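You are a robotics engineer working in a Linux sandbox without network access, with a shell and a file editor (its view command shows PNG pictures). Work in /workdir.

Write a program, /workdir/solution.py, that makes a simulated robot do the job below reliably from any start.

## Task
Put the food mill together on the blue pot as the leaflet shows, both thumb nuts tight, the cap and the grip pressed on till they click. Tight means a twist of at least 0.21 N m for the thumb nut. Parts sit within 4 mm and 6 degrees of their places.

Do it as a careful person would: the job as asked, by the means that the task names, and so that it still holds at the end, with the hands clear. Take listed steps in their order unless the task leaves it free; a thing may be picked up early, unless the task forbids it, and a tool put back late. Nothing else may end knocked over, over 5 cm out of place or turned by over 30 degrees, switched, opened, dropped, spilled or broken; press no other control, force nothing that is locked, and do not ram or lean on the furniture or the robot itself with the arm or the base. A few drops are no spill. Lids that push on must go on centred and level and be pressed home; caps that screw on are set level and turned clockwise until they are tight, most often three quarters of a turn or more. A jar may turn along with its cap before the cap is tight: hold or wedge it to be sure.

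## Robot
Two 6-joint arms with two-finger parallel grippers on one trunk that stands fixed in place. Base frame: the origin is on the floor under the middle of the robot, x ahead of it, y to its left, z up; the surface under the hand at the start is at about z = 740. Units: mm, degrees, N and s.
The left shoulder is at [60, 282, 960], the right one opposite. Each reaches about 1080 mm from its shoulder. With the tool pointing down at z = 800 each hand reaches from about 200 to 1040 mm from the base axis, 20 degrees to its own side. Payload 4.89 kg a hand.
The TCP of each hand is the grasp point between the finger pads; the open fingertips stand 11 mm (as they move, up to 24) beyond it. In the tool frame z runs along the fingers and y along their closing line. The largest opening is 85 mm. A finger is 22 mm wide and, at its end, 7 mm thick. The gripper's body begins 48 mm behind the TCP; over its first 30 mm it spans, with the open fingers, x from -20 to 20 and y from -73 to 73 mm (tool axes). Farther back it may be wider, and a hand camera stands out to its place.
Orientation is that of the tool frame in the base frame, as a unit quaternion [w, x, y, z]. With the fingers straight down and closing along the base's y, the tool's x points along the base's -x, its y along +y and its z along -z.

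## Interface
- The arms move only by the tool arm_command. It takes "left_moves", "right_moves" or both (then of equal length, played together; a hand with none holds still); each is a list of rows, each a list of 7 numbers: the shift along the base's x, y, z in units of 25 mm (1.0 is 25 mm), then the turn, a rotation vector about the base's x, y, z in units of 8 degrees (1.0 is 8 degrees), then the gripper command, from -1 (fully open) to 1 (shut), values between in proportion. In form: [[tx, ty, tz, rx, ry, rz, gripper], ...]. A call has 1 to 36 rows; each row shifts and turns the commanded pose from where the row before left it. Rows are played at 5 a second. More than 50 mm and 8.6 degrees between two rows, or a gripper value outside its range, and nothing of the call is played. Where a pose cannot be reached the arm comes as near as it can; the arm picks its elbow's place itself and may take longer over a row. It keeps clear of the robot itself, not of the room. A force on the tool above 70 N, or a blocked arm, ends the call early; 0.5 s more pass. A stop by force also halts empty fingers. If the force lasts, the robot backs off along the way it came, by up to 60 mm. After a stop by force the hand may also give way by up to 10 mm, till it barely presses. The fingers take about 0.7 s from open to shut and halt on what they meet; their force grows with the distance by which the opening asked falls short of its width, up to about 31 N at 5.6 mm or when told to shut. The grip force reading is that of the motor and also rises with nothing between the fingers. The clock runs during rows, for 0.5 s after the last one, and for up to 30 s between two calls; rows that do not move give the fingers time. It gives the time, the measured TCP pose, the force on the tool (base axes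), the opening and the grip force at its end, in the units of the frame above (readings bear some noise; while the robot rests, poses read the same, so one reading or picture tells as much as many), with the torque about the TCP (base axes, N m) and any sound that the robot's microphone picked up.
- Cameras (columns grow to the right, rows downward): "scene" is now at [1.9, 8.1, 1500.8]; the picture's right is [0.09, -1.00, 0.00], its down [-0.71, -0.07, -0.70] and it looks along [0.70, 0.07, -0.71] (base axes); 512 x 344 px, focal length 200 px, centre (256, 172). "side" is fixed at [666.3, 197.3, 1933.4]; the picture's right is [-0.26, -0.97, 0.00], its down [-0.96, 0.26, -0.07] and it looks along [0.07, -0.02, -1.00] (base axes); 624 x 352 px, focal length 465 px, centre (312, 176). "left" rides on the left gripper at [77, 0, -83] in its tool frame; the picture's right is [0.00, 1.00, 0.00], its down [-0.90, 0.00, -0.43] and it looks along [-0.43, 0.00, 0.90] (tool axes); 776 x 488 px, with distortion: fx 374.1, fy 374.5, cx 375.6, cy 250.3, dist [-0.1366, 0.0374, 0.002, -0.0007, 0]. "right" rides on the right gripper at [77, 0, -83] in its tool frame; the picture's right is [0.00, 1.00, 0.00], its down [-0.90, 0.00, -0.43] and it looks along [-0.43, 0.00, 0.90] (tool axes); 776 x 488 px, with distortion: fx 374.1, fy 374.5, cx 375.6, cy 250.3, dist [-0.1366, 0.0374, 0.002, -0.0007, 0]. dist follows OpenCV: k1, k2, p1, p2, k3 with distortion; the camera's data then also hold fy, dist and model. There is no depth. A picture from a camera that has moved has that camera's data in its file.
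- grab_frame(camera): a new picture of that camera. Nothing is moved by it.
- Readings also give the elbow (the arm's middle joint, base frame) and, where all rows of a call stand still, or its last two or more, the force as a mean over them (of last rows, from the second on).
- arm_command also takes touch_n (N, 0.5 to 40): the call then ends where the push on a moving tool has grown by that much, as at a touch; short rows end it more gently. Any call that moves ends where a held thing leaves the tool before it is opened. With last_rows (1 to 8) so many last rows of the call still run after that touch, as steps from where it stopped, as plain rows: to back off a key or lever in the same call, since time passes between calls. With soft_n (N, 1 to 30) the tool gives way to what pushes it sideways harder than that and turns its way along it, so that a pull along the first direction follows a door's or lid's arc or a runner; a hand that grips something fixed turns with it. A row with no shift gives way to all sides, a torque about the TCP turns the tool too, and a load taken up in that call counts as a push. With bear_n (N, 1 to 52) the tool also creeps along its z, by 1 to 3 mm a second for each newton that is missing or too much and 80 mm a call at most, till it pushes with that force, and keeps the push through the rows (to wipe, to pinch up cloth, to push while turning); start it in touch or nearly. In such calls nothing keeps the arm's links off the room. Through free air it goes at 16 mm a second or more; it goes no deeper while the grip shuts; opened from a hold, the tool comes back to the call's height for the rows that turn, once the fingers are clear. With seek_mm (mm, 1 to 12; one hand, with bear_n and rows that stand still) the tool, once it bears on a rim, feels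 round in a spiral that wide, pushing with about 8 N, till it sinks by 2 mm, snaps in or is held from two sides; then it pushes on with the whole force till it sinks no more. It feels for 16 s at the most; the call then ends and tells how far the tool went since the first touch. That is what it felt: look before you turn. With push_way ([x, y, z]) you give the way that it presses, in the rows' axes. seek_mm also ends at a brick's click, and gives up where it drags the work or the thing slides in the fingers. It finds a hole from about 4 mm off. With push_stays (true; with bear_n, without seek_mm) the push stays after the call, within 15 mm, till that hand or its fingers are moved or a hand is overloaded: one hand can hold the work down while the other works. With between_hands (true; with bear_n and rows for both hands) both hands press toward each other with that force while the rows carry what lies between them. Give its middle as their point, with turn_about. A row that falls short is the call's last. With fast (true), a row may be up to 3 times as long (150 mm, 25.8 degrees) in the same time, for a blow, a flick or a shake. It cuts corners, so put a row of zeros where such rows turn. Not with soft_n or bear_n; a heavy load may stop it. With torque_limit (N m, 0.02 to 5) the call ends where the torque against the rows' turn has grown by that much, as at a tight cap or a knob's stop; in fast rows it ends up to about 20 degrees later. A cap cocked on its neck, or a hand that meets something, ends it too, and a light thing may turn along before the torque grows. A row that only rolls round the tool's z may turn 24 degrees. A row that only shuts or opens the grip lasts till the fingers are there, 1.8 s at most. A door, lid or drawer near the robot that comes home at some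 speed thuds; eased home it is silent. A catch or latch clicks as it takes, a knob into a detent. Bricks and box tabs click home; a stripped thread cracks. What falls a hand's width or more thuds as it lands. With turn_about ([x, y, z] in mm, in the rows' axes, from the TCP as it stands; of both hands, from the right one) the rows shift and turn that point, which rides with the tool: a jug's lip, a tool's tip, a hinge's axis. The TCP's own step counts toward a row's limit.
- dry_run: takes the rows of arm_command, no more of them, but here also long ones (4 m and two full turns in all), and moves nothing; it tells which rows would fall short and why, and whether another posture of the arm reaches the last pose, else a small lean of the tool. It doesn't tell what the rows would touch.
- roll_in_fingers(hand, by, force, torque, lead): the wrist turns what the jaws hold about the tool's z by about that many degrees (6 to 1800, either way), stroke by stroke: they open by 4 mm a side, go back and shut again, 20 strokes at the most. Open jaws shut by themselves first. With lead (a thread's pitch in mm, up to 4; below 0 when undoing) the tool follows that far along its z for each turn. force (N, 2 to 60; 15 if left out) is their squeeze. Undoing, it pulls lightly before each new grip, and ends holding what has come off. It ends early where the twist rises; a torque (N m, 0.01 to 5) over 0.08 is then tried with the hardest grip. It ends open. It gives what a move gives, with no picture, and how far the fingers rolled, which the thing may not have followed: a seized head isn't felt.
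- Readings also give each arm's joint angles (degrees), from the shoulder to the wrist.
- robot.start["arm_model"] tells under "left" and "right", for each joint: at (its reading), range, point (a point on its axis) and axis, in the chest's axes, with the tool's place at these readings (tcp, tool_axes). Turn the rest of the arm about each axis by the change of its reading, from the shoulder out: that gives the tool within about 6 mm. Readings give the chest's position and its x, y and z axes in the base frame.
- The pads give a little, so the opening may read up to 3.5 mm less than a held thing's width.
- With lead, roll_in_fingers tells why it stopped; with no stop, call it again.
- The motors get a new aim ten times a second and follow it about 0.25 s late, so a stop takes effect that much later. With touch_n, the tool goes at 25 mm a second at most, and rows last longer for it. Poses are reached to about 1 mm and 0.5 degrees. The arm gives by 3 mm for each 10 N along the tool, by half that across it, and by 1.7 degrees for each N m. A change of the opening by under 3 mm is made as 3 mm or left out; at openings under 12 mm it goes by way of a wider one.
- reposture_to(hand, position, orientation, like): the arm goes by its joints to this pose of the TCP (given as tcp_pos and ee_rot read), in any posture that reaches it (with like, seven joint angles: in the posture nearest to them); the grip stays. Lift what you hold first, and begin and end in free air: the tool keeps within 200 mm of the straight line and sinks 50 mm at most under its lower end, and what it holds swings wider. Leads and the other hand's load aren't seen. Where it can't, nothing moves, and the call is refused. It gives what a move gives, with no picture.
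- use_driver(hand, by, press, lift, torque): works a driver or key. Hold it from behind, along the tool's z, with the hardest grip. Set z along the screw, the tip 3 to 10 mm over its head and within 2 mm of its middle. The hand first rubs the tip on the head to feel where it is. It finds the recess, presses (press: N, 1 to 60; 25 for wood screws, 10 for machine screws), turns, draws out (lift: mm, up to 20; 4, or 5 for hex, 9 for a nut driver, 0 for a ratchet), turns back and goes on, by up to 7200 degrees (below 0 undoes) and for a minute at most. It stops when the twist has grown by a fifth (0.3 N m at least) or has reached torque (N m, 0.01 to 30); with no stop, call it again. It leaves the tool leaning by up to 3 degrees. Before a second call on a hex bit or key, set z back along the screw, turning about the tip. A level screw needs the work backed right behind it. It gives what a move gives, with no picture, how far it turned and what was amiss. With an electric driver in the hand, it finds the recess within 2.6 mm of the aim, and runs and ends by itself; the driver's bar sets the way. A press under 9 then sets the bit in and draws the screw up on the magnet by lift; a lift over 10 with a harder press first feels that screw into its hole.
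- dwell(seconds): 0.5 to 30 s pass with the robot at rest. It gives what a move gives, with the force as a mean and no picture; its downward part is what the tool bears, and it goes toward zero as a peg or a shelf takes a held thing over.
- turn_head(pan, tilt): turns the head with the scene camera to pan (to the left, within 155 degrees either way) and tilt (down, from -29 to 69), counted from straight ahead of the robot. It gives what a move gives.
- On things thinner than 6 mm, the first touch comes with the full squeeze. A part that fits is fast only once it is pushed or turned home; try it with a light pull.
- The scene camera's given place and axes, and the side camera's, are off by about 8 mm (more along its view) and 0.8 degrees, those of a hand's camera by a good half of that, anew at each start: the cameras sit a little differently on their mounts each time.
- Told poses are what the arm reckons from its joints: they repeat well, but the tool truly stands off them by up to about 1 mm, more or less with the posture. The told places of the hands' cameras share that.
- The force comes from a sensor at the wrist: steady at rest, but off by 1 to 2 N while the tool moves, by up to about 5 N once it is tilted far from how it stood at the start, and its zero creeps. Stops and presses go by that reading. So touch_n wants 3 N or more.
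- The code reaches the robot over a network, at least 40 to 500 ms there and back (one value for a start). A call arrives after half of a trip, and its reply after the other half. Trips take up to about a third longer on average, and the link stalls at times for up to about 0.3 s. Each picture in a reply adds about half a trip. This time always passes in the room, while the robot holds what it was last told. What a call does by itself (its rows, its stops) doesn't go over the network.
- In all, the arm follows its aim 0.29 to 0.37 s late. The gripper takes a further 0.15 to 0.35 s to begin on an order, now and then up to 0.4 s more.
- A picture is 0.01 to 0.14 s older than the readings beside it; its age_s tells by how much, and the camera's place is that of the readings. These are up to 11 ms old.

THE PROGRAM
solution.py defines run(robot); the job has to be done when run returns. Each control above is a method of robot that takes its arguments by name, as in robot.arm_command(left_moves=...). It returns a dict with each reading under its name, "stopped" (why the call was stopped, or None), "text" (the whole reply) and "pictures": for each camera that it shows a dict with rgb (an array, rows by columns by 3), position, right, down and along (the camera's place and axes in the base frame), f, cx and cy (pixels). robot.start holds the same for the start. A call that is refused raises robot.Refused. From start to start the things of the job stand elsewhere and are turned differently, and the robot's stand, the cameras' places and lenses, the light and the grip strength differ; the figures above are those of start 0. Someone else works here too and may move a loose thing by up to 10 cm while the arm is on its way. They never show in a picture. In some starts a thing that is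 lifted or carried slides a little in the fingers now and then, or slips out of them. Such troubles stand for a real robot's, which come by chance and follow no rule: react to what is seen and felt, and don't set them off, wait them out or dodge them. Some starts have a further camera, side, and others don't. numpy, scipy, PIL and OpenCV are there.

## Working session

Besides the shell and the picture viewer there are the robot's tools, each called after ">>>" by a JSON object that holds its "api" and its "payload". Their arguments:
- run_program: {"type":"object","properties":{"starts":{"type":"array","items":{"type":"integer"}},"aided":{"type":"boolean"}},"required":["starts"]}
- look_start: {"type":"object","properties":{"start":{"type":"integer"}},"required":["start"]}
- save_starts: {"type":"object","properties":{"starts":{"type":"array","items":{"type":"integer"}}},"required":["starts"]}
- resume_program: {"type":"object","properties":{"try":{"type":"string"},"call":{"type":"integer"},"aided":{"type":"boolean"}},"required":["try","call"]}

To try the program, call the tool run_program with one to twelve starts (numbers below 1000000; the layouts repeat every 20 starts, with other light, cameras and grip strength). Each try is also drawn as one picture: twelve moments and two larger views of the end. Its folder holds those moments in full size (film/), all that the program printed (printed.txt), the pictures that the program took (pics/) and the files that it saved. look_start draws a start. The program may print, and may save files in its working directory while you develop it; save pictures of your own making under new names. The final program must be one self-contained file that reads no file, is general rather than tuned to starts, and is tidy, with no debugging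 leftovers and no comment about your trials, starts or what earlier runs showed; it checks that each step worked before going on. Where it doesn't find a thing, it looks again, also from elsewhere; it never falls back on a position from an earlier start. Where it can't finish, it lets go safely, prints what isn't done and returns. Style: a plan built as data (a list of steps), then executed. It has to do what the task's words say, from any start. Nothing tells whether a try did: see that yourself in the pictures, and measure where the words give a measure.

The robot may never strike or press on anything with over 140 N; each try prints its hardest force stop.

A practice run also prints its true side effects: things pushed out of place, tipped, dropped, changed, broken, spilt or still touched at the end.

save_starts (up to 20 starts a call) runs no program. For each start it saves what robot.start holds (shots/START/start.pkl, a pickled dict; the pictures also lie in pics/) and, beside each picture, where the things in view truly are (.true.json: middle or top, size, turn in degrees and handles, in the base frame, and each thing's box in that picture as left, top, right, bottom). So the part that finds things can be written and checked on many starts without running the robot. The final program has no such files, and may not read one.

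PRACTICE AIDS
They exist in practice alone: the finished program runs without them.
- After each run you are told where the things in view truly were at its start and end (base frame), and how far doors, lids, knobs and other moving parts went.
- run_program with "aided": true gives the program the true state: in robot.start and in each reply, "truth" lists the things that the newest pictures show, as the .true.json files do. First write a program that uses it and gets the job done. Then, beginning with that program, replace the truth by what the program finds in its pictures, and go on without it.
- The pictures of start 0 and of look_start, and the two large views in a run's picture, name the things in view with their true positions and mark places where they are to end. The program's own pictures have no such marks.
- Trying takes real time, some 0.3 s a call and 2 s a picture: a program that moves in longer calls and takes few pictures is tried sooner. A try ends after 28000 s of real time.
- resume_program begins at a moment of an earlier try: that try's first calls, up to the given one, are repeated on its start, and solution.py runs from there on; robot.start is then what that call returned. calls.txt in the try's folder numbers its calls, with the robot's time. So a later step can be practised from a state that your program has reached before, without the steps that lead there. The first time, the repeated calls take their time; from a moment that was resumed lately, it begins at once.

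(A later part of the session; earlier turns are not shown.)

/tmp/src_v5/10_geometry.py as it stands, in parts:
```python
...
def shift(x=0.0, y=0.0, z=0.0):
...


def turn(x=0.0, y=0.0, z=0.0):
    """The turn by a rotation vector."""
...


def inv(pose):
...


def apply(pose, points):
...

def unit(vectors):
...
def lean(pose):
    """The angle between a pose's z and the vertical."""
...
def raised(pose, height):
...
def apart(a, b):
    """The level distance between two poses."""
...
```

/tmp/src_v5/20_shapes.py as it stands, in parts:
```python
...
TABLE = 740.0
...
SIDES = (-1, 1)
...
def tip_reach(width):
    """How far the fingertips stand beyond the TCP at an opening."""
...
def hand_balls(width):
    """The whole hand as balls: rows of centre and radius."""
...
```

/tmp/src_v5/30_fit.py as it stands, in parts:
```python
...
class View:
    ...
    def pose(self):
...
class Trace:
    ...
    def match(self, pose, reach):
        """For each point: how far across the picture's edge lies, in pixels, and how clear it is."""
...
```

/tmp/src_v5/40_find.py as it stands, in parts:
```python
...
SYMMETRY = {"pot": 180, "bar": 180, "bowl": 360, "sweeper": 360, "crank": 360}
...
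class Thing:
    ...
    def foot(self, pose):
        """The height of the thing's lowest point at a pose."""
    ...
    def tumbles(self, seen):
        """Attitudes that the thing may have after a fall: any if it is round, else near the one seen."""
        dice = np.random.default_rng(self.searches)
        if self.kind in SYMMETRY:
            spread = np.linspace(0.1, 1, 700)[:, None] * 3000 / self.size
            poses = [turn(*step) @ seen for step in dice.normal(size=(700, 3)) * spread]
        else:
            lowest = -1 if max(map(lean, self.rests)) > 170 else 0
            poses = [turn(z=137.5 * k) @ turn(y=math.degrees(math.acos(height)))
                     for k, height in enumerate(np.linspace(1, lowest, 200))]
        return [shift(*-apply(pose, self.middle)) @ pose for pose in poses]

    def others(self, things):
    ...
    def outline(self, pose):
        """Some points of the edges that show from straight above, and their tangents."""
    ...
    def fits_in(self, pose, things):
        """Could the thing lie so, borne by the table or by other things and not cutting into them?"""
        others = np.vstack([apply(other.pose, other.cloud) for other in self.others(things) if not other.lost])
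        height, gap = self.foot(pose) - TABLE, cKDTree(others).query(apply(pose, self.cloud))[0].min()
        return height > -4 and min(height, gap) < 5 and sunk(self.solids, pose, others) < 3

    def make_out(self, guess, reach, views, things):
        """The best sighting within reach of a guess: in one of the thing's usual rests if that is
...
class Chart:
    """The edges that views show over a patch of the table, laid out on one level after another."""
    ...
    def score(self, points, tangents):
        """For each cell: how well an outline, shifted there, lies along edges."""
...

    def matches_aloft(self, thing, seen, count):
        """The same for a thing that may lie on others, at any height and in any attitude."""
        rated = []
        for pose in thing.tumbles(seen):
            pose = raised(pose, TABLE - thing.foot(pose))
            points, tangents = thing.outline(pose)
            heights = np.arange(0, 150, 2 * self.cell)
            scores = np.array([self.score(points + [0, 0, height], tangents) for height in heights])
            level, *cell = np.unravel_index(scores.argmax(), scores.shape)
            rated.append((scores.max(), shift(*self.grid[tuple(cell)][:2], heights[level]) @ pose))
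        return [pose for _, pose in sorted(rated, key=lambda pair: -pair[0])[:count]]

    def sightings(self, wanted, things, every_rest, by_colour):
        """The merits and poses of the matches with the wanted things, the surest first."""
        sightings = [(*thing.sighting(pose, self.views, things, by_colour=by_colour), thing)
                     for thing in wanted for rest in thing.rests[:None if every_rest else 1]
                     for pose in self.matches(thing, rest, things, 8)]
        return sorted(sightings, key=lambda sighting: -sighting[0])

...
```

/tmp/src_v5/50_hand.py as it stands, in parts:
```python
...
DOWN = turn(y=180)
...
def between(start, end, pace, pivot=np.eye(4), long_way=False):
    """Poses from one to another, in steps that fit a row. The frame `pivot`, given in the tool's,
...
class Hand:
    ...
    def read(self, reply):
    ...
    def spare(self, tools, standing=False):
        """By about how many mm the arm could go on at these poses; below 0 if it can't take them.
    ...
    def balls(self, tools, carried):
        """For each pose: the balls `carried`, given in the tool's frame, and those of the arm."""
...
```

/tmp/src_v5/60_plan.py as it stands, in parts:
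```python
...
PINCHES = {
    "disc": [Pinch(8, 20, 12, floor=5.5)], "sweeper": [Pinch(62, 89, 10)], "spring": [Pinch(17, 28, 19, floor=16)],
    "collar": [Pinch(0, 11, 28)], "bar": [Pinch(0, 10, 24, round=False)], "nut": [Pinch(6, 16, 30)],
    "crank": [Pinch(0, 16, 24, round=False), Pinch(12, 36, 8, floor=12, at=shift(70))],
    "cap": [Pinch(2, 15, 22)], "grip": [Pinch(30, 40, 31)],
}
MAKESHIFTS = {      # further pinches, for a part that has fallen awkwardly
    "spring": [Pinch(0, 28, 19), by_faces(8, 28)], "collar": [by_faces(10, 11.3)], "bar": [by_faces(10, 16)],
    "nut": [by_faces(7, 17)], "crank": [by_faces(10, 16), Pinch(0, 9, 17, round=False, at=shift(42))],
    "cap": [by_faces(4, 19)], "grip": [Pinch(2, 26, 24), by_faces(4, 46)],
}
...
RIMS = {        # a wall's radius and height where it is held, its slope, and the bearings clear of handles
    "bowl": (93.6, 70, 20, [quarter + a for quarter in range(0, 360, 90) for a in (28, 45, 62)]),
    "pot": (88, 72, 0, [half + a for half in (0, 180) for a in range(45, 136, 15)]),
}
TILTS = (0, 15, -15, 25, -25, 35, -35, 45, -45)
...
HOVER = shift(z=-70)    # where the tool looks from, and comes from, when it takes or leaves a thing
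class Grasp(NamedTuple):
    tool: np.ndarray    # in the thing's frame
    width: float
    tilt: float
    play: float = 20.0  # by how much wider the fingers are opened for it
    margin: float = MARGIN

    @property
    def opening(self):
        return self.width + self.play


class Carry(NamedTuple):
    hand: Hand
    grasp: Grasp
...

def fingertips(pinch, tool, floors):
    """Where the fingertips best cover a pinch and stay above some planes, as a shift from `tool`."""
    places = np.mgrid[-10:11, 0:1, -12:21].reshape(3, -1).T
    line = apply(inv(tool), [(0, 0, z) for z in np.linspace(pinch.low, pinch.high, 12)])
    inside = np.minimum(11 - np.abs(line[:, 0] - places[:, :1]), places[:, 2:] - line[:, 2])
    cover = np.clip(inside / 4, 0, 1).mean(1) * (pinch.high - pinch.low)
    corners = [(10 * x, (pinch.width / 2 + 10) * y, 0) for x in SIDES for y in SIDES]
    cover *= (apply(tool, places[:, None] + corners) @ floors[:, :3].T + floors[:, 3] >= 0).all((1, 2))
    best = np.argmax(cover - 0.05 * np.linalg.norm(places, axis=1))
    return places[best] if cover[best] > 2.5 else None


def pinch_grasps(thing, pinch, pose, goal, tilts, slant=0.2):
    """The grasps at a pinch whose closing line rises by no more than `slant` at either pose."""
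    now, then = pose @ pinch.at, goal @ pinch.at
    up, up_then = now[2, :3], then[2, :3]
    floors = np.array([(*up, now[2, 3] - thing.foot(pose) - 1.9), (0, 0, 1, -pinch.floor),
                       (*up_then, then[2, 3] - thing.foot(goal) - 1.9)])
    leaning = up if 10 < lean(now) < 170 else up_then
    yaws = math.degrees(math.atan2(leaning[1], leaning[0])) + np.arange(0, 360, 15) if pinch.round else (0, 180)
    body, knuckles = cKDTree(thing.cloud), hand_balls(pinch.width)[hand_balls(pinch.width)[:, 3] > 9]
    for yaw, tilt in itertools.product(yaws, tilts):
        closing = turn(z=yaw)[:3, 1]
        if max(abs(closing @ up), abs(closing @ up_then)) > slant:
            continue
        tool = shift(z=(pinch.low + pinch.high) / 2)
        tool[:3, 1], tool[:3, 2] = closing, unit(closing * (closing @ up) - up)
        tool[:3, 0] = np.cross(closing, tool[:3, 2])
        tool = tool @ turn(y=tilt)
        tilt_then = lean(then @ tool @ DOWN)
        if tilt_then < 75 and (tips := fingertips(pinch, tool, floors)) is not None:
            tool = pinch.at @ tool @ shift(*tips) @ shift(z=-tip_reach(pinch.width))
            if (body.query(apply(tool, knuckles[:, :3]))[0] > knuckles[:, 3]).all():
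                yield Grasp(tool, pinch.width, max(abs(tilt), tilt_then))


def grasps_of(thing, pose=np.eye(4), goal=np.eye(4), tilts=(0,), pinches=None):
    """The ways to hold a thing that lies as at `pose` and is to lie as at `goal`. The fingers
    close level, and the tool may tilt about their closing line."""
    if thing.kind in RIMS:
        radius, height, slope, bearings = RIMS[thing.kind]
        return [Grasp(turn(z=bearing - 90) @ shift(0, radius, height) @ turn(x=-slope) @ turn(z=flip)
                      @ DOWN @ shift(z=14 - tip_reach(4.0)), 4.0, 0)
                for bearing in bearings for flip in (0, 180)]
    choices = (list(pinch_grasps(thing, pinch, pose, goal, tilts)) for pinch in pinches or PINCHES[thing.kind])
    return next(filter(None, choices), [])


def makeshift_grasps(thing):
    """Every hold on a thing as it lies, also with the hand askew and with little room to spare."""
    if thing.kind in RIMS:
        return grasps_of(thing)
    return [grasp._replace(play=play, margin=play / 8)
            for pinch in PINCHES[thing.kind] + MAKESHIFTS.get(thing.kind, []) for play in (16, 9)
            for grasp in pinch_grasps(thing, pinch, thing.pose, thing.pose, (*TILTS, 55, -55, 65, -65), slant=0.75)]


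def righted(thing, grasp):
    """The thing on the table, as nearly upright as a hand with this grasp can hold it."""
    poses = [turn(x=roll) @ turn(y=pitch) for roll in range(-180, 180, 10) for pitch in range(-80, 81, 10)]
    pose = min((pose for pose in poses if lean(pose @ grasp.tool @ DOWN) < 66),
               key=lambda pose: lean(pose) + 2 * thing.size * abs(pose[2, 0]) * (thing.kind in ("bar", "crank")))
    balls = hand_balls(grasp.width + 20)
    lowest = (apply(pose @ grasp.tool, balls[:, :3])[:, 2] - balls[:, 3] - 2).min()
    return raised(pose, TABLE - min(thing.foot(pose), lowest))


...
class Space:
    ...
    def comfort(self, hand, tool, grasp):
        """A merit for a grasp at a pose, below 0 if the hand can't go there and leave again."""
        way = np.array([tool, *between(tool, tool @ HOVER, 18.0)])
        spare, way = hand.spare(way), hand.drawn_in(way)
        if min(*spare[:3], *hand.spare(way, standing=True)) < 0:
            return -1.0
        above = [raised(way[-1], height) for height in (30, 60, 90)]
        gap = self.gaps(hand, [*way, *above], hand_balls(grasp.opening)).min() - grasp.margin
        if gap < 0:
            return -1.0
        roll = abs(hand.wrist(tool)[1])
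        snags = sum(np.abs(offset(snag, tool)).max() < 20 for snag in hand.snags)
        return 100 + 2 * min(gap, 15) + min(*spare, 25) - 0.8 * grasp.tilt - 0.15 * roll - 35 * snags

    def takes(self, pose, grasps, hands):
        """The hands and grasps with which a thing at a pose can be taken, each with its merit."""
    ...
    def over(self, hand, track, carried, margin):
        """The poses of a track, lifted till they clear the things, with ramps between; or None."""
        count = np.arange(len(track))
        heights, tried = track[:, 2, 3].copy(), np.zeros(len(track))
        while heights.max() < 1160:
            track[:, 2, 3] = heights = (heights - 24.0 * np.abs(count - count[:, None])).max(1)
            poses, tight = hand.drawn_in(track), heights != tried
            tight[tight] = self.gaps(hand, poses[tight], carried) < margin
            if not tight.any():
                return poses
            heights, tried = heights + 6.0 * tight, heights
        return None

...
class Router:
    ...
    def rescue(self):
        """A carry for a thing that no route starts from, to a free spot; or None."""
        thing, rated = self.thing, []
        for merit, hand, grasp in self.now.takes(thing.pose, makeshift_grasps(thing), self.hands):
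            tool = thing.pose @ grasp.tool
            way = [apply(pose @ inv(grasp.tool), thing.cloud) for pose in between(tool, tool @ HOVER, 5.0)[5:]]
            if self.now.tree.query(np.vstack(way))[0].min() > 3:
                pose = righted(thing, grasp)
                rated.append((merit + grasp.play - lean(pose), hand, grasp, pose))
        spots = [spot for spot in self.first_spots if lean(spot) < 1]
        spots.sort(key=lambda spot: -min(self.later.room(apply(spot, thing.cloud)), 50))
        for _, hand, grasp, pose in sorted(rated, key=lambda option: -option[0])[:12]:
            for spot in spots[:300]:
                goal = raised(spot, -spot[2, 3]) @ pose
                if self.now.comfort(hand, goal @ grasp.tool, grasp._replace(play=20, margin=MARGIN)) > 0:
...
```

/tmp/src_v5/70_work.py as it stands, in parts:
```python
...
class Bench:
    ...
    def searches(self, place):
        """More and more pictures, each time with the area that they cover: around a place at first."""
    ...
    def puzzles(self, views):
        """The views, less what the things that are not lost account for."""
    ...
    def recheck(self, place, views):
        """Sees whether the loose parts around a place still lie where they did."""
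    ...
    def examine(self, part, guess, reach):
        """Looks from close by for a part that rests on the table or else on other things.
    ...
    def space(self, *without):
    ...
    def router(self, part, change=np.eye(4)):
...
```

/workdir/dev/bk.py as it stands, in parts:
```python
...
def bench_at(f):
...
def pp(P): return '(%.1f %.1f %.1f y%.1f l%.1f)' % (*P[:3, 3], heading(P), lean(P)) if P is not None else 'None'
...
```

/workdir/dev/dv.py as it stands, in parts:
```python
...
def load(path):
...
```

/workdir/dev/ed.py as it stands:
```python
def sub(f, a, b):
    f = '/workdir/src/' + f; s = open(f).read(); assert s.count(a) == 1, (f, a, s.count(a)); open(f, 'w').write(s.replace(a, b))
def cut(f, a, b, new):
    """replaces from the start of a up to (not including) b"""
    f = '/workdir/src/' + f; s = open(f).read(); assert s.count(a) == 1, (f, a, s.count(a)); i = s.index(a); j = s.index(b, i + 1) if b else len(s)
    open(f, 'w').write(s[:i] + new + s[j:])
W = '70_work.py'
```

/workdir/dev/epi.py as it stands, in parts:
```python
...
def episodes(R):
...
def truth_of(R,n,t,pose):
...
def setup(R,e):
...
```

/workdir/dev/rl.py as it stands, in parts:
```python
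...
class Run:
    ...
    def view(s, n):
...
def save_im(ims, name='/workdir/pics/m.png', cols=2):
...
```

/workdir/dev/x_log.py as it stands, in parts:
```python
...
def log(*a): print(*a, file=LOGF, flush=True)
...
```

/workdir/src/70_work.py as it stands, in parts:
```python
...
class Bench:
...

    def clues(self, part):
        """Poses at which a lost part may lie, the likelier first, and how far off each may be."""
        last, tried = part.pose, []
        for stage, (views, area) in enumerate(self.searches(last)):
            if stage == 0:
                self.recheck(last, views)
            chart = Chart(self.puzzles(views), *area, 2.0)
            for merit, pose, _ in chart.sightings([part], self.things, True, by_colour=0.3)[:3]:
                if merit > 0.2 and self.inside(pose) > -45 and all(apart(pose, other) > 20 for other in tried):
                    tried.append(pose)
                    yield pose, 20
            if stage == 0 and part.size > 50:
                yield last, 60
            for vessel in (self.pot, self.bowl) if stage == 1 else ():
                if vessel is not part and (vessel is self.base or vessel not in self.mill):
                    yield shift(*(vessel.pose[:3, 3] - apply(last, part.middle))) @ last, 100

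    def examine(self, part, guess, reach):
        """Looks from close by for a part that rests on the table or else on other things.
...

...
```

```bash
cd /workdir; export OMP_NUM_THREADS=1; python3 - <<'E'
exec(open('dev/rl.py').read())
ims=[]
for s in (5001,5003,5014,5015,5016,5018,5019):
    R=Run('runs/021_start%d'%s); L=open(R.d+'/log.txt').read().split('\n')
    i=next(k for k,l in enumerate(L) if 'INJECTED' in l); print(s,L[i])
    ex=[l for l in L[i:] if l.startswith(('    examine','    sightings','== found'))][:5]
    for l in ex: print('   ',l[:210].strip())
    lk=[l for l in L[i:] if re.match(r'\d+ look',l)]; print('    ',lk[3][:120])
    n=int(lk[4].split()[0]); im=dv.load(R.looks[n][0])['rgb']; ims.append(cv2.resize(np.ascontiguousarray(im[20:420,100:676]),None,fx=0.7,fy=0.7,interpolation=cv2.INTER_AREA))
save_im(ims,cols=3)
E
```

```text
5001 == INJECTED drop of bar mill (784.7 141.5 932.7 y-76.0 l0.0)
    sightings 0.10(983.1 24.4 756.6 y-89.2 l177.2) 0.09(989.3 22.1 752.0 y88.6 l90.0) 0.09(817.1 103.8 756.6 y-80.5 l177.2)
    examine 0.06(768.0 73.5 873.7 y-85.1 l8.7) of 0.19(933.2 72.3 816.8 y-91.1 l11.3) 0.15(767.6 89.5 868.4 y-84.9 l23.6) 0.14(768.0 73.5 873.7 y-85.1 l8.7) 0.13(767.9 76.0 871.7 y-84.8 l3.5)
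    sightings 0.24(509.1 -243.0 740.0 y90.1 l0.0) 0.24(508.6 -235.9 756.6 y-89.7 l177.2) 0.23(507.7 608.6 756.6 y-89.8 l177.2)
    examine 0.21(507.8 -249.6 756.6 y-89.7 l177.2) of 0.27(507.8 -260.8 754.9 y90.1 l7.5) 0.21(507.8 -249.6 756.6 y-89.7 l177.2) 0.20(534.3 -245.1 738.7 y90.0 l8.0) 0.20(508.7 -245.6 740.0 y90.0 l0.0)
    examine 0.18(505.9 607.8 756.6 y-89.7 l177.2) of 0.34(499.5 626.7 802.9 y-90.1 l172.0) 0.34(508.5 590.8 736.8 y-90.0 l172.5) 0.34(499.5 626.9 803.0 y-90.1 l172.3) 0.31(508.4 589.9 738.8 y-90.1 l175.1)
     136 look left bar[775.0, 141.0, 868.0] y94.0 t85
5003 == INJECTED drop of cap mill (782.2 160.5 950.2 y21.8 l0.1)
    sightings 0.03(1007.6 143.4 750.9 y-78.2 l90.0) 0.03(986.0 150.8 740.0 y0.0 l0.0) 0.03(927.4 54.1 758.7 y-165.1 l146.0)
    sightings 0.05(692.2 854.1 750.9 y179.5 l90.0) 0.02(508.6 654.2 759.0 y179.9 l180.0) 0.02(1110.2 142.8 740.0 y-0.2 l0.0)
    examine 0.60(781.6 160.9 815.4 y73.5 l23.6) of 0.68(781.6 160.9 815.4 y73.5 l23.6) 0.65(781.3 161.1 815.4 y20.9 l22.9) 0.65(781.8 161.4 814.7 y51.8 l20.3) 0.65(780.6 159.8 817.9 y63.2 l35.7)
    == found {'cap': '(781.6 160.9 815.4 y73.5 l23.6)'} cpu 22
     294 look left cap[782.0, 162.0, 824.0] y157.0 t51
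5014 == INJECTED drop of bowl mill (778.0 319.2 858.0 y-24.8 l0.0)
    sightings 0.15(739.0 365.5 740.0 y152.1 l0.0) 0.02(805.5 526.9 740.0 y-9.3 l0.0)
    examine 0.00(778.5 319.7 740.1 y-24.8 l0.1) of 0.10(801.0 219.2 754.9 y-9.3 l5.8) 0.10(795.3 220.1 743.4 y-21.7 l6.6) 0.10(796.2 221.2 747.8 y-27.9 l7.2) 0.10(797.9 217.2 745.7 y-22.7 l5.5)
    sightings 0.16(742.3 361.4 740.0 y-176.8 l0.0) 0.12(737.5 869.1 740.0 y-4.1 l0.0) 0.06(665.8 -497.7 740.0 y178.3 l0.0)
    examine 0.00(812.1 259.9 689.6 y-24.8 l0.1) of 0.11(797.1 228.1 747.2 y-22.2 l13.0) 0.11(794.0 232.2 745.2 y-42.9 l12.6) 0.10(796.1 228.6 749.4 y-28.2 l12.1) 0.10(799.8 227.0 747.8 y-24.8 l9.7)
    sightings 0.15(683.4 353.0 740.0 y161.2 l0.0) 0.08(737.4 870.3 740.0 y-8.5 l0.0) 0.07(648.3 -500.8 740.0 y176.2 l0.0)
     37 look left bowl[669.0, 319.0, 800.0] y-50.0 t44
5015 == INJECTED drop of first nut mill (757.2 134.2 888.0 y2.5 l0.0)
    sightings 0.20(507.8 145.0 755.1 y-1.5 l90.0) 0.19(970.8 -54.7 746.3 y-6.7 l44.5) 0.15(519.2 141.4 740.0 y0.0 l0.0)
    examine 0.17(520.4 160.2 755.1 y-159.2 l90.0) of 0.25(514.1 122.5 792.5 y-9.8 l92.8) 0.22(497.7 109.5 785.7 y10.2 l81.7) 0.21(498.4 118.2 754.8 y-2.0 l81.4) 0.19(495.9 123.0 796.8 y14.6 l80.6)
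    sightings 0.24(692.8 759.4 740.0 y-0.0 l0.0) 0.21(695.4 762.8 757.0 y179.9 l180.0) 0.20(600.0 759.4 740.0 y-0.0 l0.0)
    examine 0.14(687.3 746.9 755.1 y90.4 l90.0) of 0.22(704.9 731.0 880.9 y-1.4 l70.6) 0.21(702.8 725.1 880.4 y19.8 l19.2) 0.19(691.9 769.1 787.6 y8.6 l52.0) 0.16(691.1 769.2 788.7 y-5.1 l52.5)
    examine 0.14(603.0 766.6 755.1 y-118.9 l90.0) of 0.20(615.5 727.0 884.5 y19.6 l26.0) 0.18(579.3 771.8 848.5 y-172.0 l85.5) 0.16(595.5 765.6 777.6 y155.5 l28.4) 0.16(575.4 770.5 854.3 y166.3 l89.5)
     195 look left nut[618.0, 26.0, 748.0] y-164.0 t0 nut[760.0, 136.0, 822.0] y97.0 t13
5016 == INJECTED drop of first nut mill (742.0 205.8 894.0 y28.3 l0.0)
    sightings 0.23(509.4 127.7 757.0 y179.8 l180.0) 0.22(510.8 128.5 740.0 y-0.0 l0.0) 0.17(506.9 178.0 755.1 y0.6 l90.0)
    examine 0.21(494.3 97.9 754.0 y-6.8 l60.6) of 0.30(509.8 98.2 792.3 y-8.8 l118.4) 0.30(501.5 160.5 740.3 y-18.8 l62.8) 0.29(501.9 152.9 740.2 y2.0 l61.0) 0.29(494.3 97.9 754.0 y-6.8 l60.6)
    sightings 0.31(665.8 808.2 740.0 y-0.0 l0.0) 0.30(986.1 -96.1 746.3 y26.1 l44.5) 0.06(538.5 -190.5 755.1 y-179.8 l90.0)
    examine 0.16(667.0 814.6 746.3 y-116.6 l44.5) of 0.16(667.0 814.6 746.3 y-116.6 l44.5) 0.16(668.5 814.8 755.1 y-119.1 l90.0) 0.16(659.8 813.6 746.3 y-62.1 l44.5) 0.15(657.4 814.7 755.1 y-59.8 l90.0)
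    examine 0.49(1024.0 -85.7 782.7 y170.6 l64.4) of 0.57(1024.0 -85.7 782.7 y170.6 l64.4) 0.54(1021.8 -81.3 786.7 y-166.9 l71.1) 0.54(1011.4 -77.1 792.5 y167.7 l154.7) 0.53(1020.8 -75.5 773.8 y-152.6 l36.7)
     151 look left nut[618.0, 287.0, 748.0] y146.0 t0 nut[747.0, 199.0, 824.0] y-104.0 t49
5018 == INJECTED drop of spring mill (805.7 130.3 876.0 y-97.4 l0.0)
    sightings 0.36(614.0 363.0 749.5 y-89.6 l90.0) 0.34(614.2 175.6 749.5 y-90.4 l90.0) 0.33(614.1 295.7 749.5 y89.6 l90.0)
    examine 0.25(609.3 334.6 749.5 y90.0 l90.0) of 0.36(586.1 305.8 776.9 y10.6 l80.8) 0.36(590.4 388.2 744.4 y-9.8 l66.8) 0.35(585.8 306.3 777.3 y7.9 l80.3) 0.33(585.7 305.9 778.0 y8.7 l79.8)
    examine 0.29(590.4 199.2 749.3 y-0.0 l80.9) of 0.37(590.4 199.2 749.3 y-0.0 l80.9) 0.37(590.7 205.2 747.6 y-13.4 l80.9) 0.35(590.0 117.7 749.9 y7.3 l80.6) 0.31(590.6 204.3 748.2 y-3.7 l81.3)
    examine 0.30(589.7 358.5 745.0 y-10.6 l70.8) of 0.38(590.0 359.0 744.7 y-19.5 l70.4) 0.38(589.7 358.5 745.0 y-10.6 l70.8) 0.37(583.0 267.5 791.7 y2.9 l80.0) 0.37(589.8 357.6 746.7 y-7.7 l66.1)
    sightings 0.38(599.8 -481.7 749.5 y87.7 l90.0) 0.34(712.0 753.2 749.5 y-0.4 l90.0) 0.32(739.9 752.8 749.5 y178.6 l90.0)
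     147 look left spring[798.0, 135.0, 827.0] y65.0 t31
5019 == INJECTED drop of first nut mill (782.9 296.4 911.0 y28.5 l0.0)
    sightings 0.17(999.3 133.1 757.0 y180.0 l180.0) 0.16(993.8 133.4 740.0 y0.0 l0.0) 0.14(690.3 170.1 740.0 y-0.0 l0.0)
    sightings 0.35(659.7 855.4 740.0 y-0.1 l0.0) 0.32(667.2 851.5 746.3 y170.1 l44.5) 0.29(689.5 856.5 740.0 y-0.2 l0.0)
    examine 0.15(656.2 867.9 755.1 y-91.0 l90.0) of 0.22(686.7 824.5 873.9 y177.1 l34.3) 0.22(683.3 821.8 877.6 y157.7 l29.0) 0.21(672.4 821.7 883.1 y20.1 l21.4) 0.21(685.9 818.9 875.2 y143.5 l40.1)
    examine 0.16(700.0 865.4 746.3 y-116.9 l44.5) of 0.19(715.6 827.4 875.6 y-175.0 l49.9) 0.18(688.3 829.8 871.2 y-9.3 l70.9) 0.17(708.9 826.9 870.9 y-1.3 l80.5) 0.16(670.8 867.6 791.5 y138.4 l7.6)
    examine -0.02(806.7 286.3 885.7 y-98.2 l32.7) of 0.56(796.6 212.3 794.3 y54.0 l12.2) 0.53(800.9 206.1 798.7 y125.3 l28.2) 0.45(804.5 208.7 799.5 y146.1 l34.4) 0.31(810.9 216.7 806.0 y-175.1 l50.3)
     165 look left nut[666.0, 138.0, 748.0] y156.0 t0 nut[791.0, 274.0, 822.0] y152.0 t56
```

View /workdir/pics/m.png

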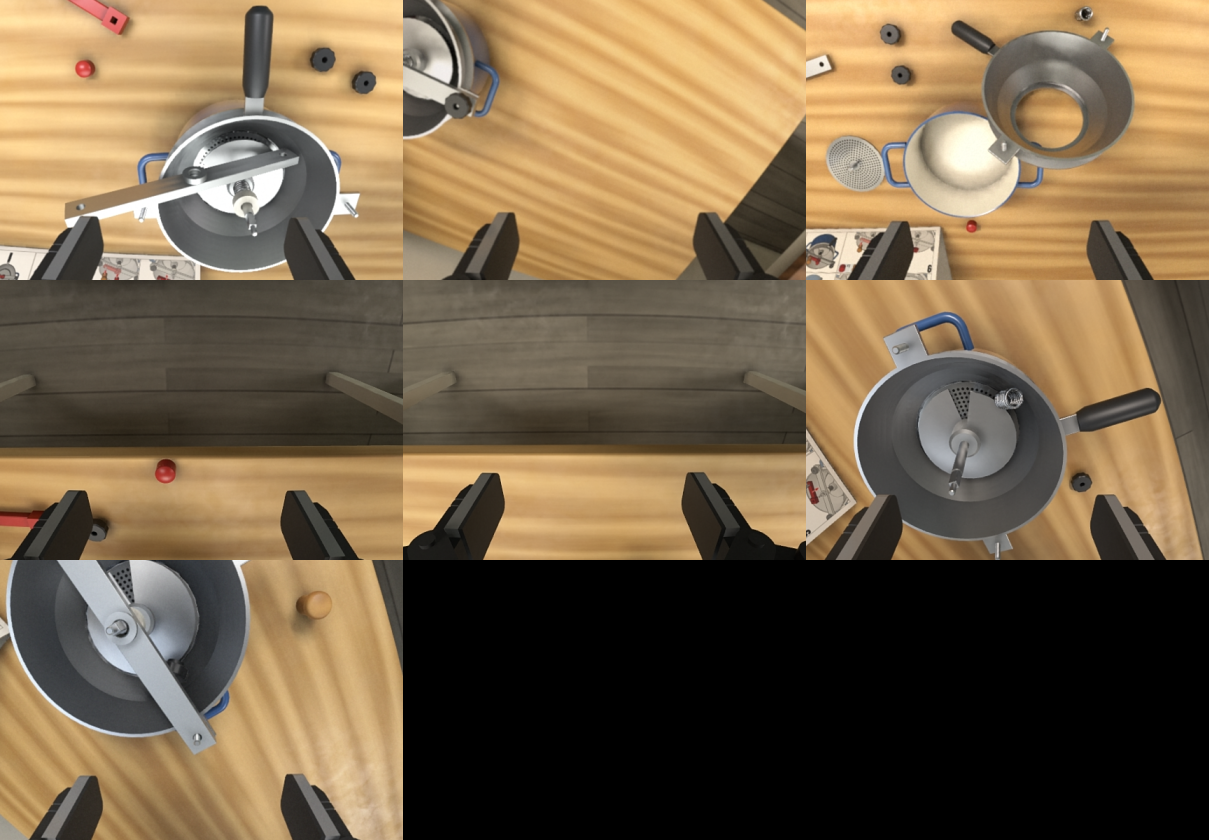

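```bash
cd /workdir; export OMP_NUM_THREADS=1; cat > /tmp/t1.py <<'E'
exec(open('/workdir/dev/bk.py').read())
import collections
for s,name in ((5003,'cap'),(5015,'first nut'),(5016,'first nut'),(5018,'spring')):
    R=Run('runs/021_start%d'%s); ck=[f for f in R.cks if 'put_aside' in f][-1]; b=bench_at(ck); t=b.named[name]
    print(s,name,pp(inv(b.bowl.pose)@t.pose),'middle',apply(inv(b.bowl.pose)@t.pose,t.middle),'axis',(inv(b.bowl.pose)@t.pose)[:3,2]*100)
    G=makeshift_grasps(t); sp=b.space(t); out=[]
    for g in G:
        tool=t.pose@g.tool; h=b.left; way=np.array([tool,*between(tool,tool@HOVER,18.0)])
        c,r=h.balls(way,hand_balls(g.opening)); d=sp.tree.query(c)[0]-r; k=np.unravel_index(d.argmin(),d.shape)
        lift=[apply(p@inv(g.tool),t.cloud) for p in between(tool,tool@HOVER,5.0)[5:]]
        out.append((d.min()-g.margin,h.spare(way,True).min(),sp.tree.query(np.vstack(lift))[0].min(),g.width,g.play,g.tilt,r[k[1]],k[0]))
    print(len(G),'grasps'); 
    for o in sorted(out,key=lambda o:-o[0])[:5]: print('   gap %.1f spare %.0f lift %.1f w%d play%d tilt%d ball r%.0f step%d'%o)
E
python3 /tmp/t1.py
```

```text
5003 cap (53.1 -37.8 27.1 y166.3 l23.6) middle [ 49.4 -36.4  35.8] axis [-37.2  14.8  91.7]
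624 grasps
   gap -2.3 spare 237 lift 11.8 w22 play9 tilt25 ball r4 step0
   gap -2.3 spare 2 lift 11.8 w22 play9 tilt25 ball r4 step0
   gap -2.6 spare 218 lift 6.0 w22 play9 tilt18 ball r4 step0
   gap -2.6 spare 218 lift 6.0 w22 play9 tilt18 ball r4 step0
   gap -2.7 spare 197 lift 6.9 w22 play9 tilt31 ball r4 step0
5015 first nut (-36.7 -43.0 24.4 y-117.7 l12.4) middle [-38.1 -44.2  32.7] axis [-16.3 -14.   97.7]
624 grasps
   gap -2.9 spare 215 lift 6.0 w30 play9 tilt15 ball r12 step0
   gap -2.9 spare 56 lift 6.0 w30 play9 tilt15 ball r12 step0
   gap -5.2 spare 56 lift 6.0 w30 play16 tilt15 ball r12 step0
   gap -5.2 spare 215 lift 6.0 w30 play16 tilt15 ball r12 step0
   gap -6.6 spare 138 lift 12.7 w30 play9 tilt6 ball r12 step0
5016 first nut (-37.4 -60.9 28.0 y79.0 l47.9) middle [-33.2 -56.2  33.7] axis [49.5 55.3 67. ]
264 grasps
   gap -2.7 spare -76 lift 18.3 w30 play9 tilt26 ball r4 step0
   gap -2.7 spare 63 lift 18.3 w30 play9 tilt26 ball r4 step0
   gap -2.9 spare -28 lift 10.9 w30 play9 tilt11 ball r4 step0
   gap -2.9 spare 172 lift 10.9 w30 play9 tilt11 ball r4 step0
   gap -3.0 spare -71 lift 17.7 w30 play9 tilt18 ball r4 step0
5018 spring (28.9 -52.7 25.2 y-54.1 l30.4) middle [ 31.5 -59.4  37.2] axis [ 18.5 -47.1  86.3]
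1248 grasps
   gap -3.2 spare 18 lift 18.4 w19 play9 tilt26 ball r4 step0
   gap -3.2 spare 18 lift 18.4 w19 play9 tilt26 ball r4 step0
   gap -3.3 spare 162 lift 0.9 w19 play9 tilt44 ball r4 step0
   gap -3.3 spare 162 lift 0.9 w19 play9 tilt44 ball r4 step0
   gap -3.4 spare 35 lift 15.9 w19 play9 tilt37 ball r4 step0
```

```bash
cd /workdir; export OMP_NUM_THREADS=1; cat > /tmp/t2.py <<'E'
exec(open('/workdir/dev/bk.py').read())
import time
for s,name in ((5003,'cap'),(5015,'first nut'),(5016,'first nut'),(5018,'spring')):
    R=Run('runs/021_start%d'%s); ck=[f for f in R.cks if 'put_aside' in f][-1]; b=bench_at(ck); t=b.named[name]
    G=[g for g in makeshift_grasps(t) if g.play==9]; sp=b.space(t); print(s,name,len(G)); t0=time.time()
    for z in (0,-3,-6):
      row=[]
      for x in (0,3,6,8):
        best=[]
        for g in G:
          for sx in ((-1,1) if x else (1,)):
            tool=t.pose@g.tool@shift(sx*x,0,z); B=hand_balls(g.opening); d=(sp.tree.query(apply(tool,B[:,:3]),distance_upper_bound=60)[0]-B[:,3]).min()
            best.append(d-g.margin)
        best=np.array(best); row.append('x%d: %.1f (%d)'%(x,best.max(),(best>0).sum()))
      print('  z',z,*row)
E
python3 /tmp/t2.py
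```

```text
5003 cap 312
  z 0 x0: -2.3 (0) x3: -2.1 (0) x6: -0.6 (0) x8: 0.3 (3)
  z -3 x0: 0.2 (2) x3: -0.0 (0) x6: 1.1 (11) x8: 2.3 (13)
  z -6 x0: 2.2 (17) x3: 2.2 (26) x6: 3.3 (17) x8: 4.3 (17)
5015 first nut 312
  z 0 x0: -2.9 (0) x3: -1.3 (0) x6: -3.3 (0) x8: -2.7 (0)
  z -3 x0: -2.1 (0) x3: -0.9 (0) x6: -3.1 (0) x8: -1.3 (0)
  z -6 x0: -1.6 (0) x3: -0.2 (0) x6: -2.8 (0) x8: -1.6 (0)
5016 first nut 132
  z 0 x0: -2.7 (0) x3: -2.4 (0) x6: -2.5 (0) x8: -1.8 (0)
  z -3 x0: -0.6 (0) x3: -1.1 (0) x6: 0.3 (2) x8: 0.1 (2)
  z -6 x0: 1.1 (2) x3: 1.5 (4) x6: 2.2 (6) x8: 2.7 (6)
5018 spring 624
  z 0 x0: -3.2 (0) x3: -2.9 (0) x6: -2.6 (0) x8: -1.7 (0)
  z -3 x0: -2.8 (0) x3: -2.1 (0) x6: -1.5 (0) x8: -0.3 (0)
  z -6 x0: -2.0 (0) x3: -0.9 (0) x6: -0.1 (0) x8: 0.9 (12)
```

```bash
cd /workdir; python3 - <<'E'
exec(open('dev/ed.py').read())
P='60_plan.py'
cut(P,'def fingertips(','def grasps_of(','''def fingertips(pinch, tool, floors):
    """The shifts from `tool` with which the fingertips cover a pinch and stay above some planes,
    the best first."""
    places = np.mgrid[-10:11, 0:1, -12:21].reshape(3, -1).T
    line = apply(inv(tool), [(0, 0, z) for z in np.linspace(pinch.low, pinch.high, 12)])
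    inside = np.minimum(11 - np.abs(line[:, 0] - places[:, :1]), places[:, 2:] - line[:, 2])
    cover = np.clip(inside / 4, 0, 1).mean(1) * (pinch.high - pinch.low)
    corners = [(10 * x, (pinch.width / 2 + 10) * y, 0) for x in SIDES for y in SIDES]
    cover *= (apply(tool, places[:, None] + corners) @ floors[:, :3].T + floors[:, 3] >= 0).all((1, 2))
    order = np.argsort(0.05 * np.linalg.norm(places, axis=1) - cover, kind="stable")
    return places[order[cover[order] > 2.5]] - [0, 0, tip_reach(pinch.width)]


def pinch_choices(thing, pinch, pose, goal, tilts, slant=0.2):
    """Each way to turn the tool for a pinch so that the closing line rises by no more than `slant`
    at either pose: the grasp, and the shifts from which one has to be chosen for it."""
    now, then = pose @ pinch.at, goal @ pinch.at
    up, up_then = now[2, :3], then[2, :3]
    floors = np.array([(*up, now[2, 3] - thing.foot(pose) - 1.9), (0, 0, 1, -pinch.floor),
                       (*up_then, then[2, 3] - thing.foot(goal) - 1.9)])
    leaning = up if 10 < lean(now) < 170 else up_then
    yaws = math.degrees(math.atan2(leaning[1], leaning[0])) + np.arange(0, 360, 15) if pinch.round else (0, 180)
    body, knuckles = cKDTree(thing.cloud), hand_balls(pinch.width)[hand_balls(pinch.width)[:, 3] > 9]
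    for yaw, tilt in itertools.product(yaws, tilts):
        closing = turn(z=yaw)[:3, 1]
        if max(abs(closing @ up), abs(closing @ up_then)) > slant:
            continue
        tool = shift(z=(pinch.low + pinch.high) / 2)
        tool[:3, 1], tool[:3, 2] = closing, unit(closing * (closing @ up) - up)
        tool[:3, 0] = np.cross(closing, tool[:3, 2])
        tool = tool @ turn(y=tilt)
        tilt_then = lean(then @ tool @ DOWN)
        if tilt_then < 75 and len(shifts := fingertips(pinch, tool, floors)):
            tool = pinch.at @ tool
            if (body.query(apply(tool, knuckles[:, :3] + shifts[0]))[0] > knuckles[:, 3]).all():
                yield Grasp(tool, pinch.width, max(abs(tilt), tilt_then)), shifts


''')
sub(P,'''    choices = (list(pinch_grasps(thing, pinch, pose, goal, tilts)) for pinch in pinches or PINCHES[thing.kind])
''','''    choices = ([grasp.shifted(shifts[0]) for grasp, shifts in pinch_choices(thing, pinch, pose, goal, tilts)]
               for pinch in pinches or PINCHES[thing.kind])
''')
sub(P,'''        return self.width + self.play
''','''        return self.width + self.play

    def shifted(self, step):
        return self._replace(tool=self.tool @ shift(*step))
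''')
cut(P,'def makeshift_grasps(','def righted(','''def makeshift_grasps(thing, around):
    """Every hold on a thing as it lies among the points `around`, also with the hand askew, with
    the very tips of the fingers and with no room to spare."""
    if thing.kind in RIMS:
        yield from grasps_of(thing)
        return
    for pinch in PINCHES[thing.kind] + MAKESHIFTS.get(thing.kind, []):
        choices = pinch_choices(thing, pinch, thing.pose, thing.pose, (*TILTS, 55, -55, 65, -65), slant=0.75)
        for (grasp, shifts), (play, margin) in itertools.product(choices, ((16, 2.0), (9, 0.0))):
            balls, shifts = hand_balls(grasp.width + play), shifts[::5]
            balls = balls[balls[:, 3] < 13]
            centres = apply(thing.pose @ grasp.tool, shifts[:, None] + balls[:, :3])
            free = (around.query(centres, distance_upper_bound=16)[0] - balls[:, 3] > margin + 0.2).all(1)
            if free.any():
                depth = np.linalg.norm(shifts[free.argmax()] - shifts[0])
                yield grasp.shifted(shifts[free.argmax()])._replace(play=play, margin=margin, tilt=grasp.tilt + 2 * depth)


''')
sub(P,'makeshift_grasps(thing), self.hands','list(makeshift_grasps(thing, self.now.tree)), self.hands')
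E
export OMP_NUM_THREADS=1; cat > /tmp/t3.py <<'E'
exec(open('/workdir/dev/bk.py').read())
import time
for s,name in ((5003,'cap'),(5015,'first nut'),(5016,'first nut'),(5018,'spring')):
    R=Run('runs/021_start%d'%s); ck=[f for f in R.cks if 'put_aside' in f][-1]; b=bench_at(ck); t=b.named[name]; t0=time.time()
    r=b.router(t); G=list(makeshift_grasps(t,r.now.tree)); t1=time.time(); T=r.now.takes(t.pose,G,b.hands); c=r.rescue()
    print(s,name,len(G),'takes',len(T),c and (c.hand.name,c.grasp[1:],'tool lean %.0f'%lean(t.pose@c.grasp.tool@DOWN),'tip in part',apply(c.grasp.tool,[0,0,tip_reach(c.grasp.width)]),pp(c.goal)),'%.0fs %.0fs'%(t1-t0,time.time()-t1))
E
python3 /tmp/t3.py
```

```text
5003 cap 11 takes 13 ('right', (22, np.float64(24.496038973966105), 9, 0.0), 'tool lean 19', 'tip in part', array([ 5.9, -4.5, 10.1]), '(656.6 85.9 740.0 y60.0 l0.0)') 1s 1s
5015 first nut 2 takes 4 ('left', (30, np.float64(25.327537289535726), 9, 0.0), 'tool lean 15', 'tip in part', array([-7.2,  0.8,  7.4]), '(661.4 185.9 740.0 y-150.0 l0.0)') 1s 1s
5016 first nut 8 takes 7 ('left', (30, np.float64(21.84938887212878), 9, 0.0), 'tool lean 11', 'tip in part', array([ 7. , -0.8, 11.2]), '(642.2 52.0 740.0 y60.0 l0.0)') 1s 1s
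5018 spring 28 takes 21 ('left', (19, np.float64(20.000081027572204), 9, 0.0), 'tool lean 0', 'tip in part', array([-1.2,  0.3,  6.3]), '(654.5 110.9 740.0 y120.0 l0.0)') 2s 3s
```

```bash
cd /workdir; python3 - <<'E'
exec(open('dev/ed.py').read())
P='60_plan.py'; F='40_find.py'
sub(P,'''    tilt: float
''','''    strain: float       # how awkward it is, counted in degrees of tilt
''')
sub(P,'''                depth = np.linalg.norm(shifts[free.argmax()] - shifts[0])
                yield grasp.shifted(shifts[free.argmax()])._replace(play=play, margin=margin, tilt=grasp.tilt + 2 * depth)
''','''                best = shifts[free.argmax()]
                strain = grasp.strain + 2 * np.linalg.norm(best - shifts[0])
                yield Grasp(grasp.shifted(best).tool, grasp.width, strain, play, margin)
''')
sub(P,'0.8 * grasp.tilt','0.8 * grasp.strain')
cut(F,'''        if self.kind in SYMMETRY:
            spread''','''        else:
            lowest''','''        if self.kind in SYMMETRY:
            steps = dice.normal(size=(900, 3)) * np.linspace(3, 30, 900)[:, None]
            rolls = dice.choice((0, 0, 90, -90, 180) if self.kind in ("bar", "crank") else (0,), 900)
            poses = [turn(*step) @ seen @ turn(x=roll) for step, roll in zip(steps, rolls)]
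''')
sub(F,'''        return [shift(*-apply(pose, self.middle)) @ pose for pose in poses]
''','''        return poses
''')
cut(F,'    def matches_aloft(','    def sightings(','''    def match_aloft(self, thing, attitude):
        """The best score of a thing in an attitude at any place and height, and its pose there."""
        pose = shift(*-apply(attitude, thing.middle)) @ attitude
        pose = raised(pose, TABLE - thing.foot(pose))
        points, tangents = thing.outline(pose)
        heights = np.arange(0, 150, 2 * self.cell)
        scores = np.array([self.score(points + [0, 0, height], tangents) for height in heights])
        level, *cell = np.unravel_index(scores.argmax(), scores.shape)
        return scores.max(), shift(*self.grid[tuple(cell)][:2], heights[level]) @ pose

    def matches_aloft(self, thing, seen, count):
        """The best matches of a thing that may lie on others."""
        attitudes, rated, dice = thing.tumbles(seen), [], np.random.default_rng(thing.searches)
        for _ in range(3 if thing.kind in SYMMETRY else 1):
            rated += [self.match_aloft(thing, attitude) for attitude in attitudes]
            rated.sort(key=lambda pair: -pair[0])
            attitudes = [turn(*step) @ pose for _, pose in rated[:15] for step in dice.normal(0, 6, (10, 3))]
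        return [pose for _, pose in rated[:count]]

''')
sub(F,'''        others = np.vstack([apply(other.pose, other.cloud) for other in self.others(things) if not other.lost])
''','''        others = np.vstack([apply(other.pose, other.cloud) for other in self.others(things)
                            if not other.lost and other.kind != "leaflet"])
''')
cut(W,'    def clues(self, part):','    def examine(','''    def clues(self, part):
        """Poses at which a lost part may lie, the likelier first, and how far off each may be."""
        last, tried = part.pose, []
        vessels = [shift(*(vessel.pose[:3, 3] - apply(last, part.middle))) @ last for vessel in (self.pot, self.bowl)
                   if vessel is not part and (vessel is self.base or vessel not in self.mill)]
        for stage, (views, area) in enumerate(self.searches(last)):
            if stage == 0:
                self.recheck(last, views)
            sightings = Chart(self.puzzles(views), *area, 2.0).sightings([part], self.things, True, by_colour=0.3)
            clues = [(merit, pose, 20) for merit, pose, _ in sightings[:3] if self.inside(pose) > -45]
            clues += [(0.4, last, 60)] if part.size > 50 else []
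            clues += [(0.39 if apart(inside, last) < 130 else 0.15 + 0.1 * stage, inside, 100) for inside in vessels]
            for merit, pose, reach in sorted(clues, key=lambda clue: -clue[0]):
                if merit > 0.2 and all(apart(pose, other) > 20 or reach > far for other, far in tried):
                    tried.append((pose, reach))
                    yield pose, reach

''')
E
sed -i 's/g\.tilt/g.strain/' dev/x_log.py; sed -i 's/grasp\.tilt/grasp.strain/g' dev/simplan.py; grep -n "\.tilt" src/*.py dev/hem.py
export OMP_NUM_THREADS=1; cat > /tmp/t4.py <<'E'
exec(open('/workdir/dev/epi.py').read().split("if __name__")[0])
for run,nth,ex in eval(sys.argv[1]):
    R=Run(glob.glob('/workdir/runs/*_start%d'%run)[-1]); e=episodes(R)[nth]; b,t=setup(R,e); last=t.pose; t0=time.time()
    b.recheck(last,[R.view(k) for k in e['circle'][:3]]); t.searches=1
    m,p=t.make_out(last,60,b.puzzles([R.view(k) for k in e['examine'][ex]]),b.things)
    print(run,t.name,'%.2f'%m,pp(p),truth_of(R,e['examine'][ex][0],t,p),'%ds'%(time.time()-t0),flush=True)
E
(python3 /tmp/t4.py '[(5001,0,0),(5013,0,0)]' > /tmp/o1.txt 2>&1 &) ; python3 /tmp/t4.py '[(5014,0,0),(5017,0,0)]'; sleep 45; cat /tmp/o1.txt
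```

```text
5014 bowl 0.00 (778.5 319.7 740.1 y-24.8 l0.1) err 100 true t44 y-50 25s
5017 disc 0.67 (832.3 172.6 824.7 y137.4 l0.1) err 1 true t0 y-72 12s
5001 bar 0.19 (790.0 83.7 874.8 y-83.6 l94.9) err 59 true t85 y94 26s
5013 bowl 0.70 (806.9 336.7 811.2 y-112.7 l27.1) err 2 true t27 y-113 24s
```

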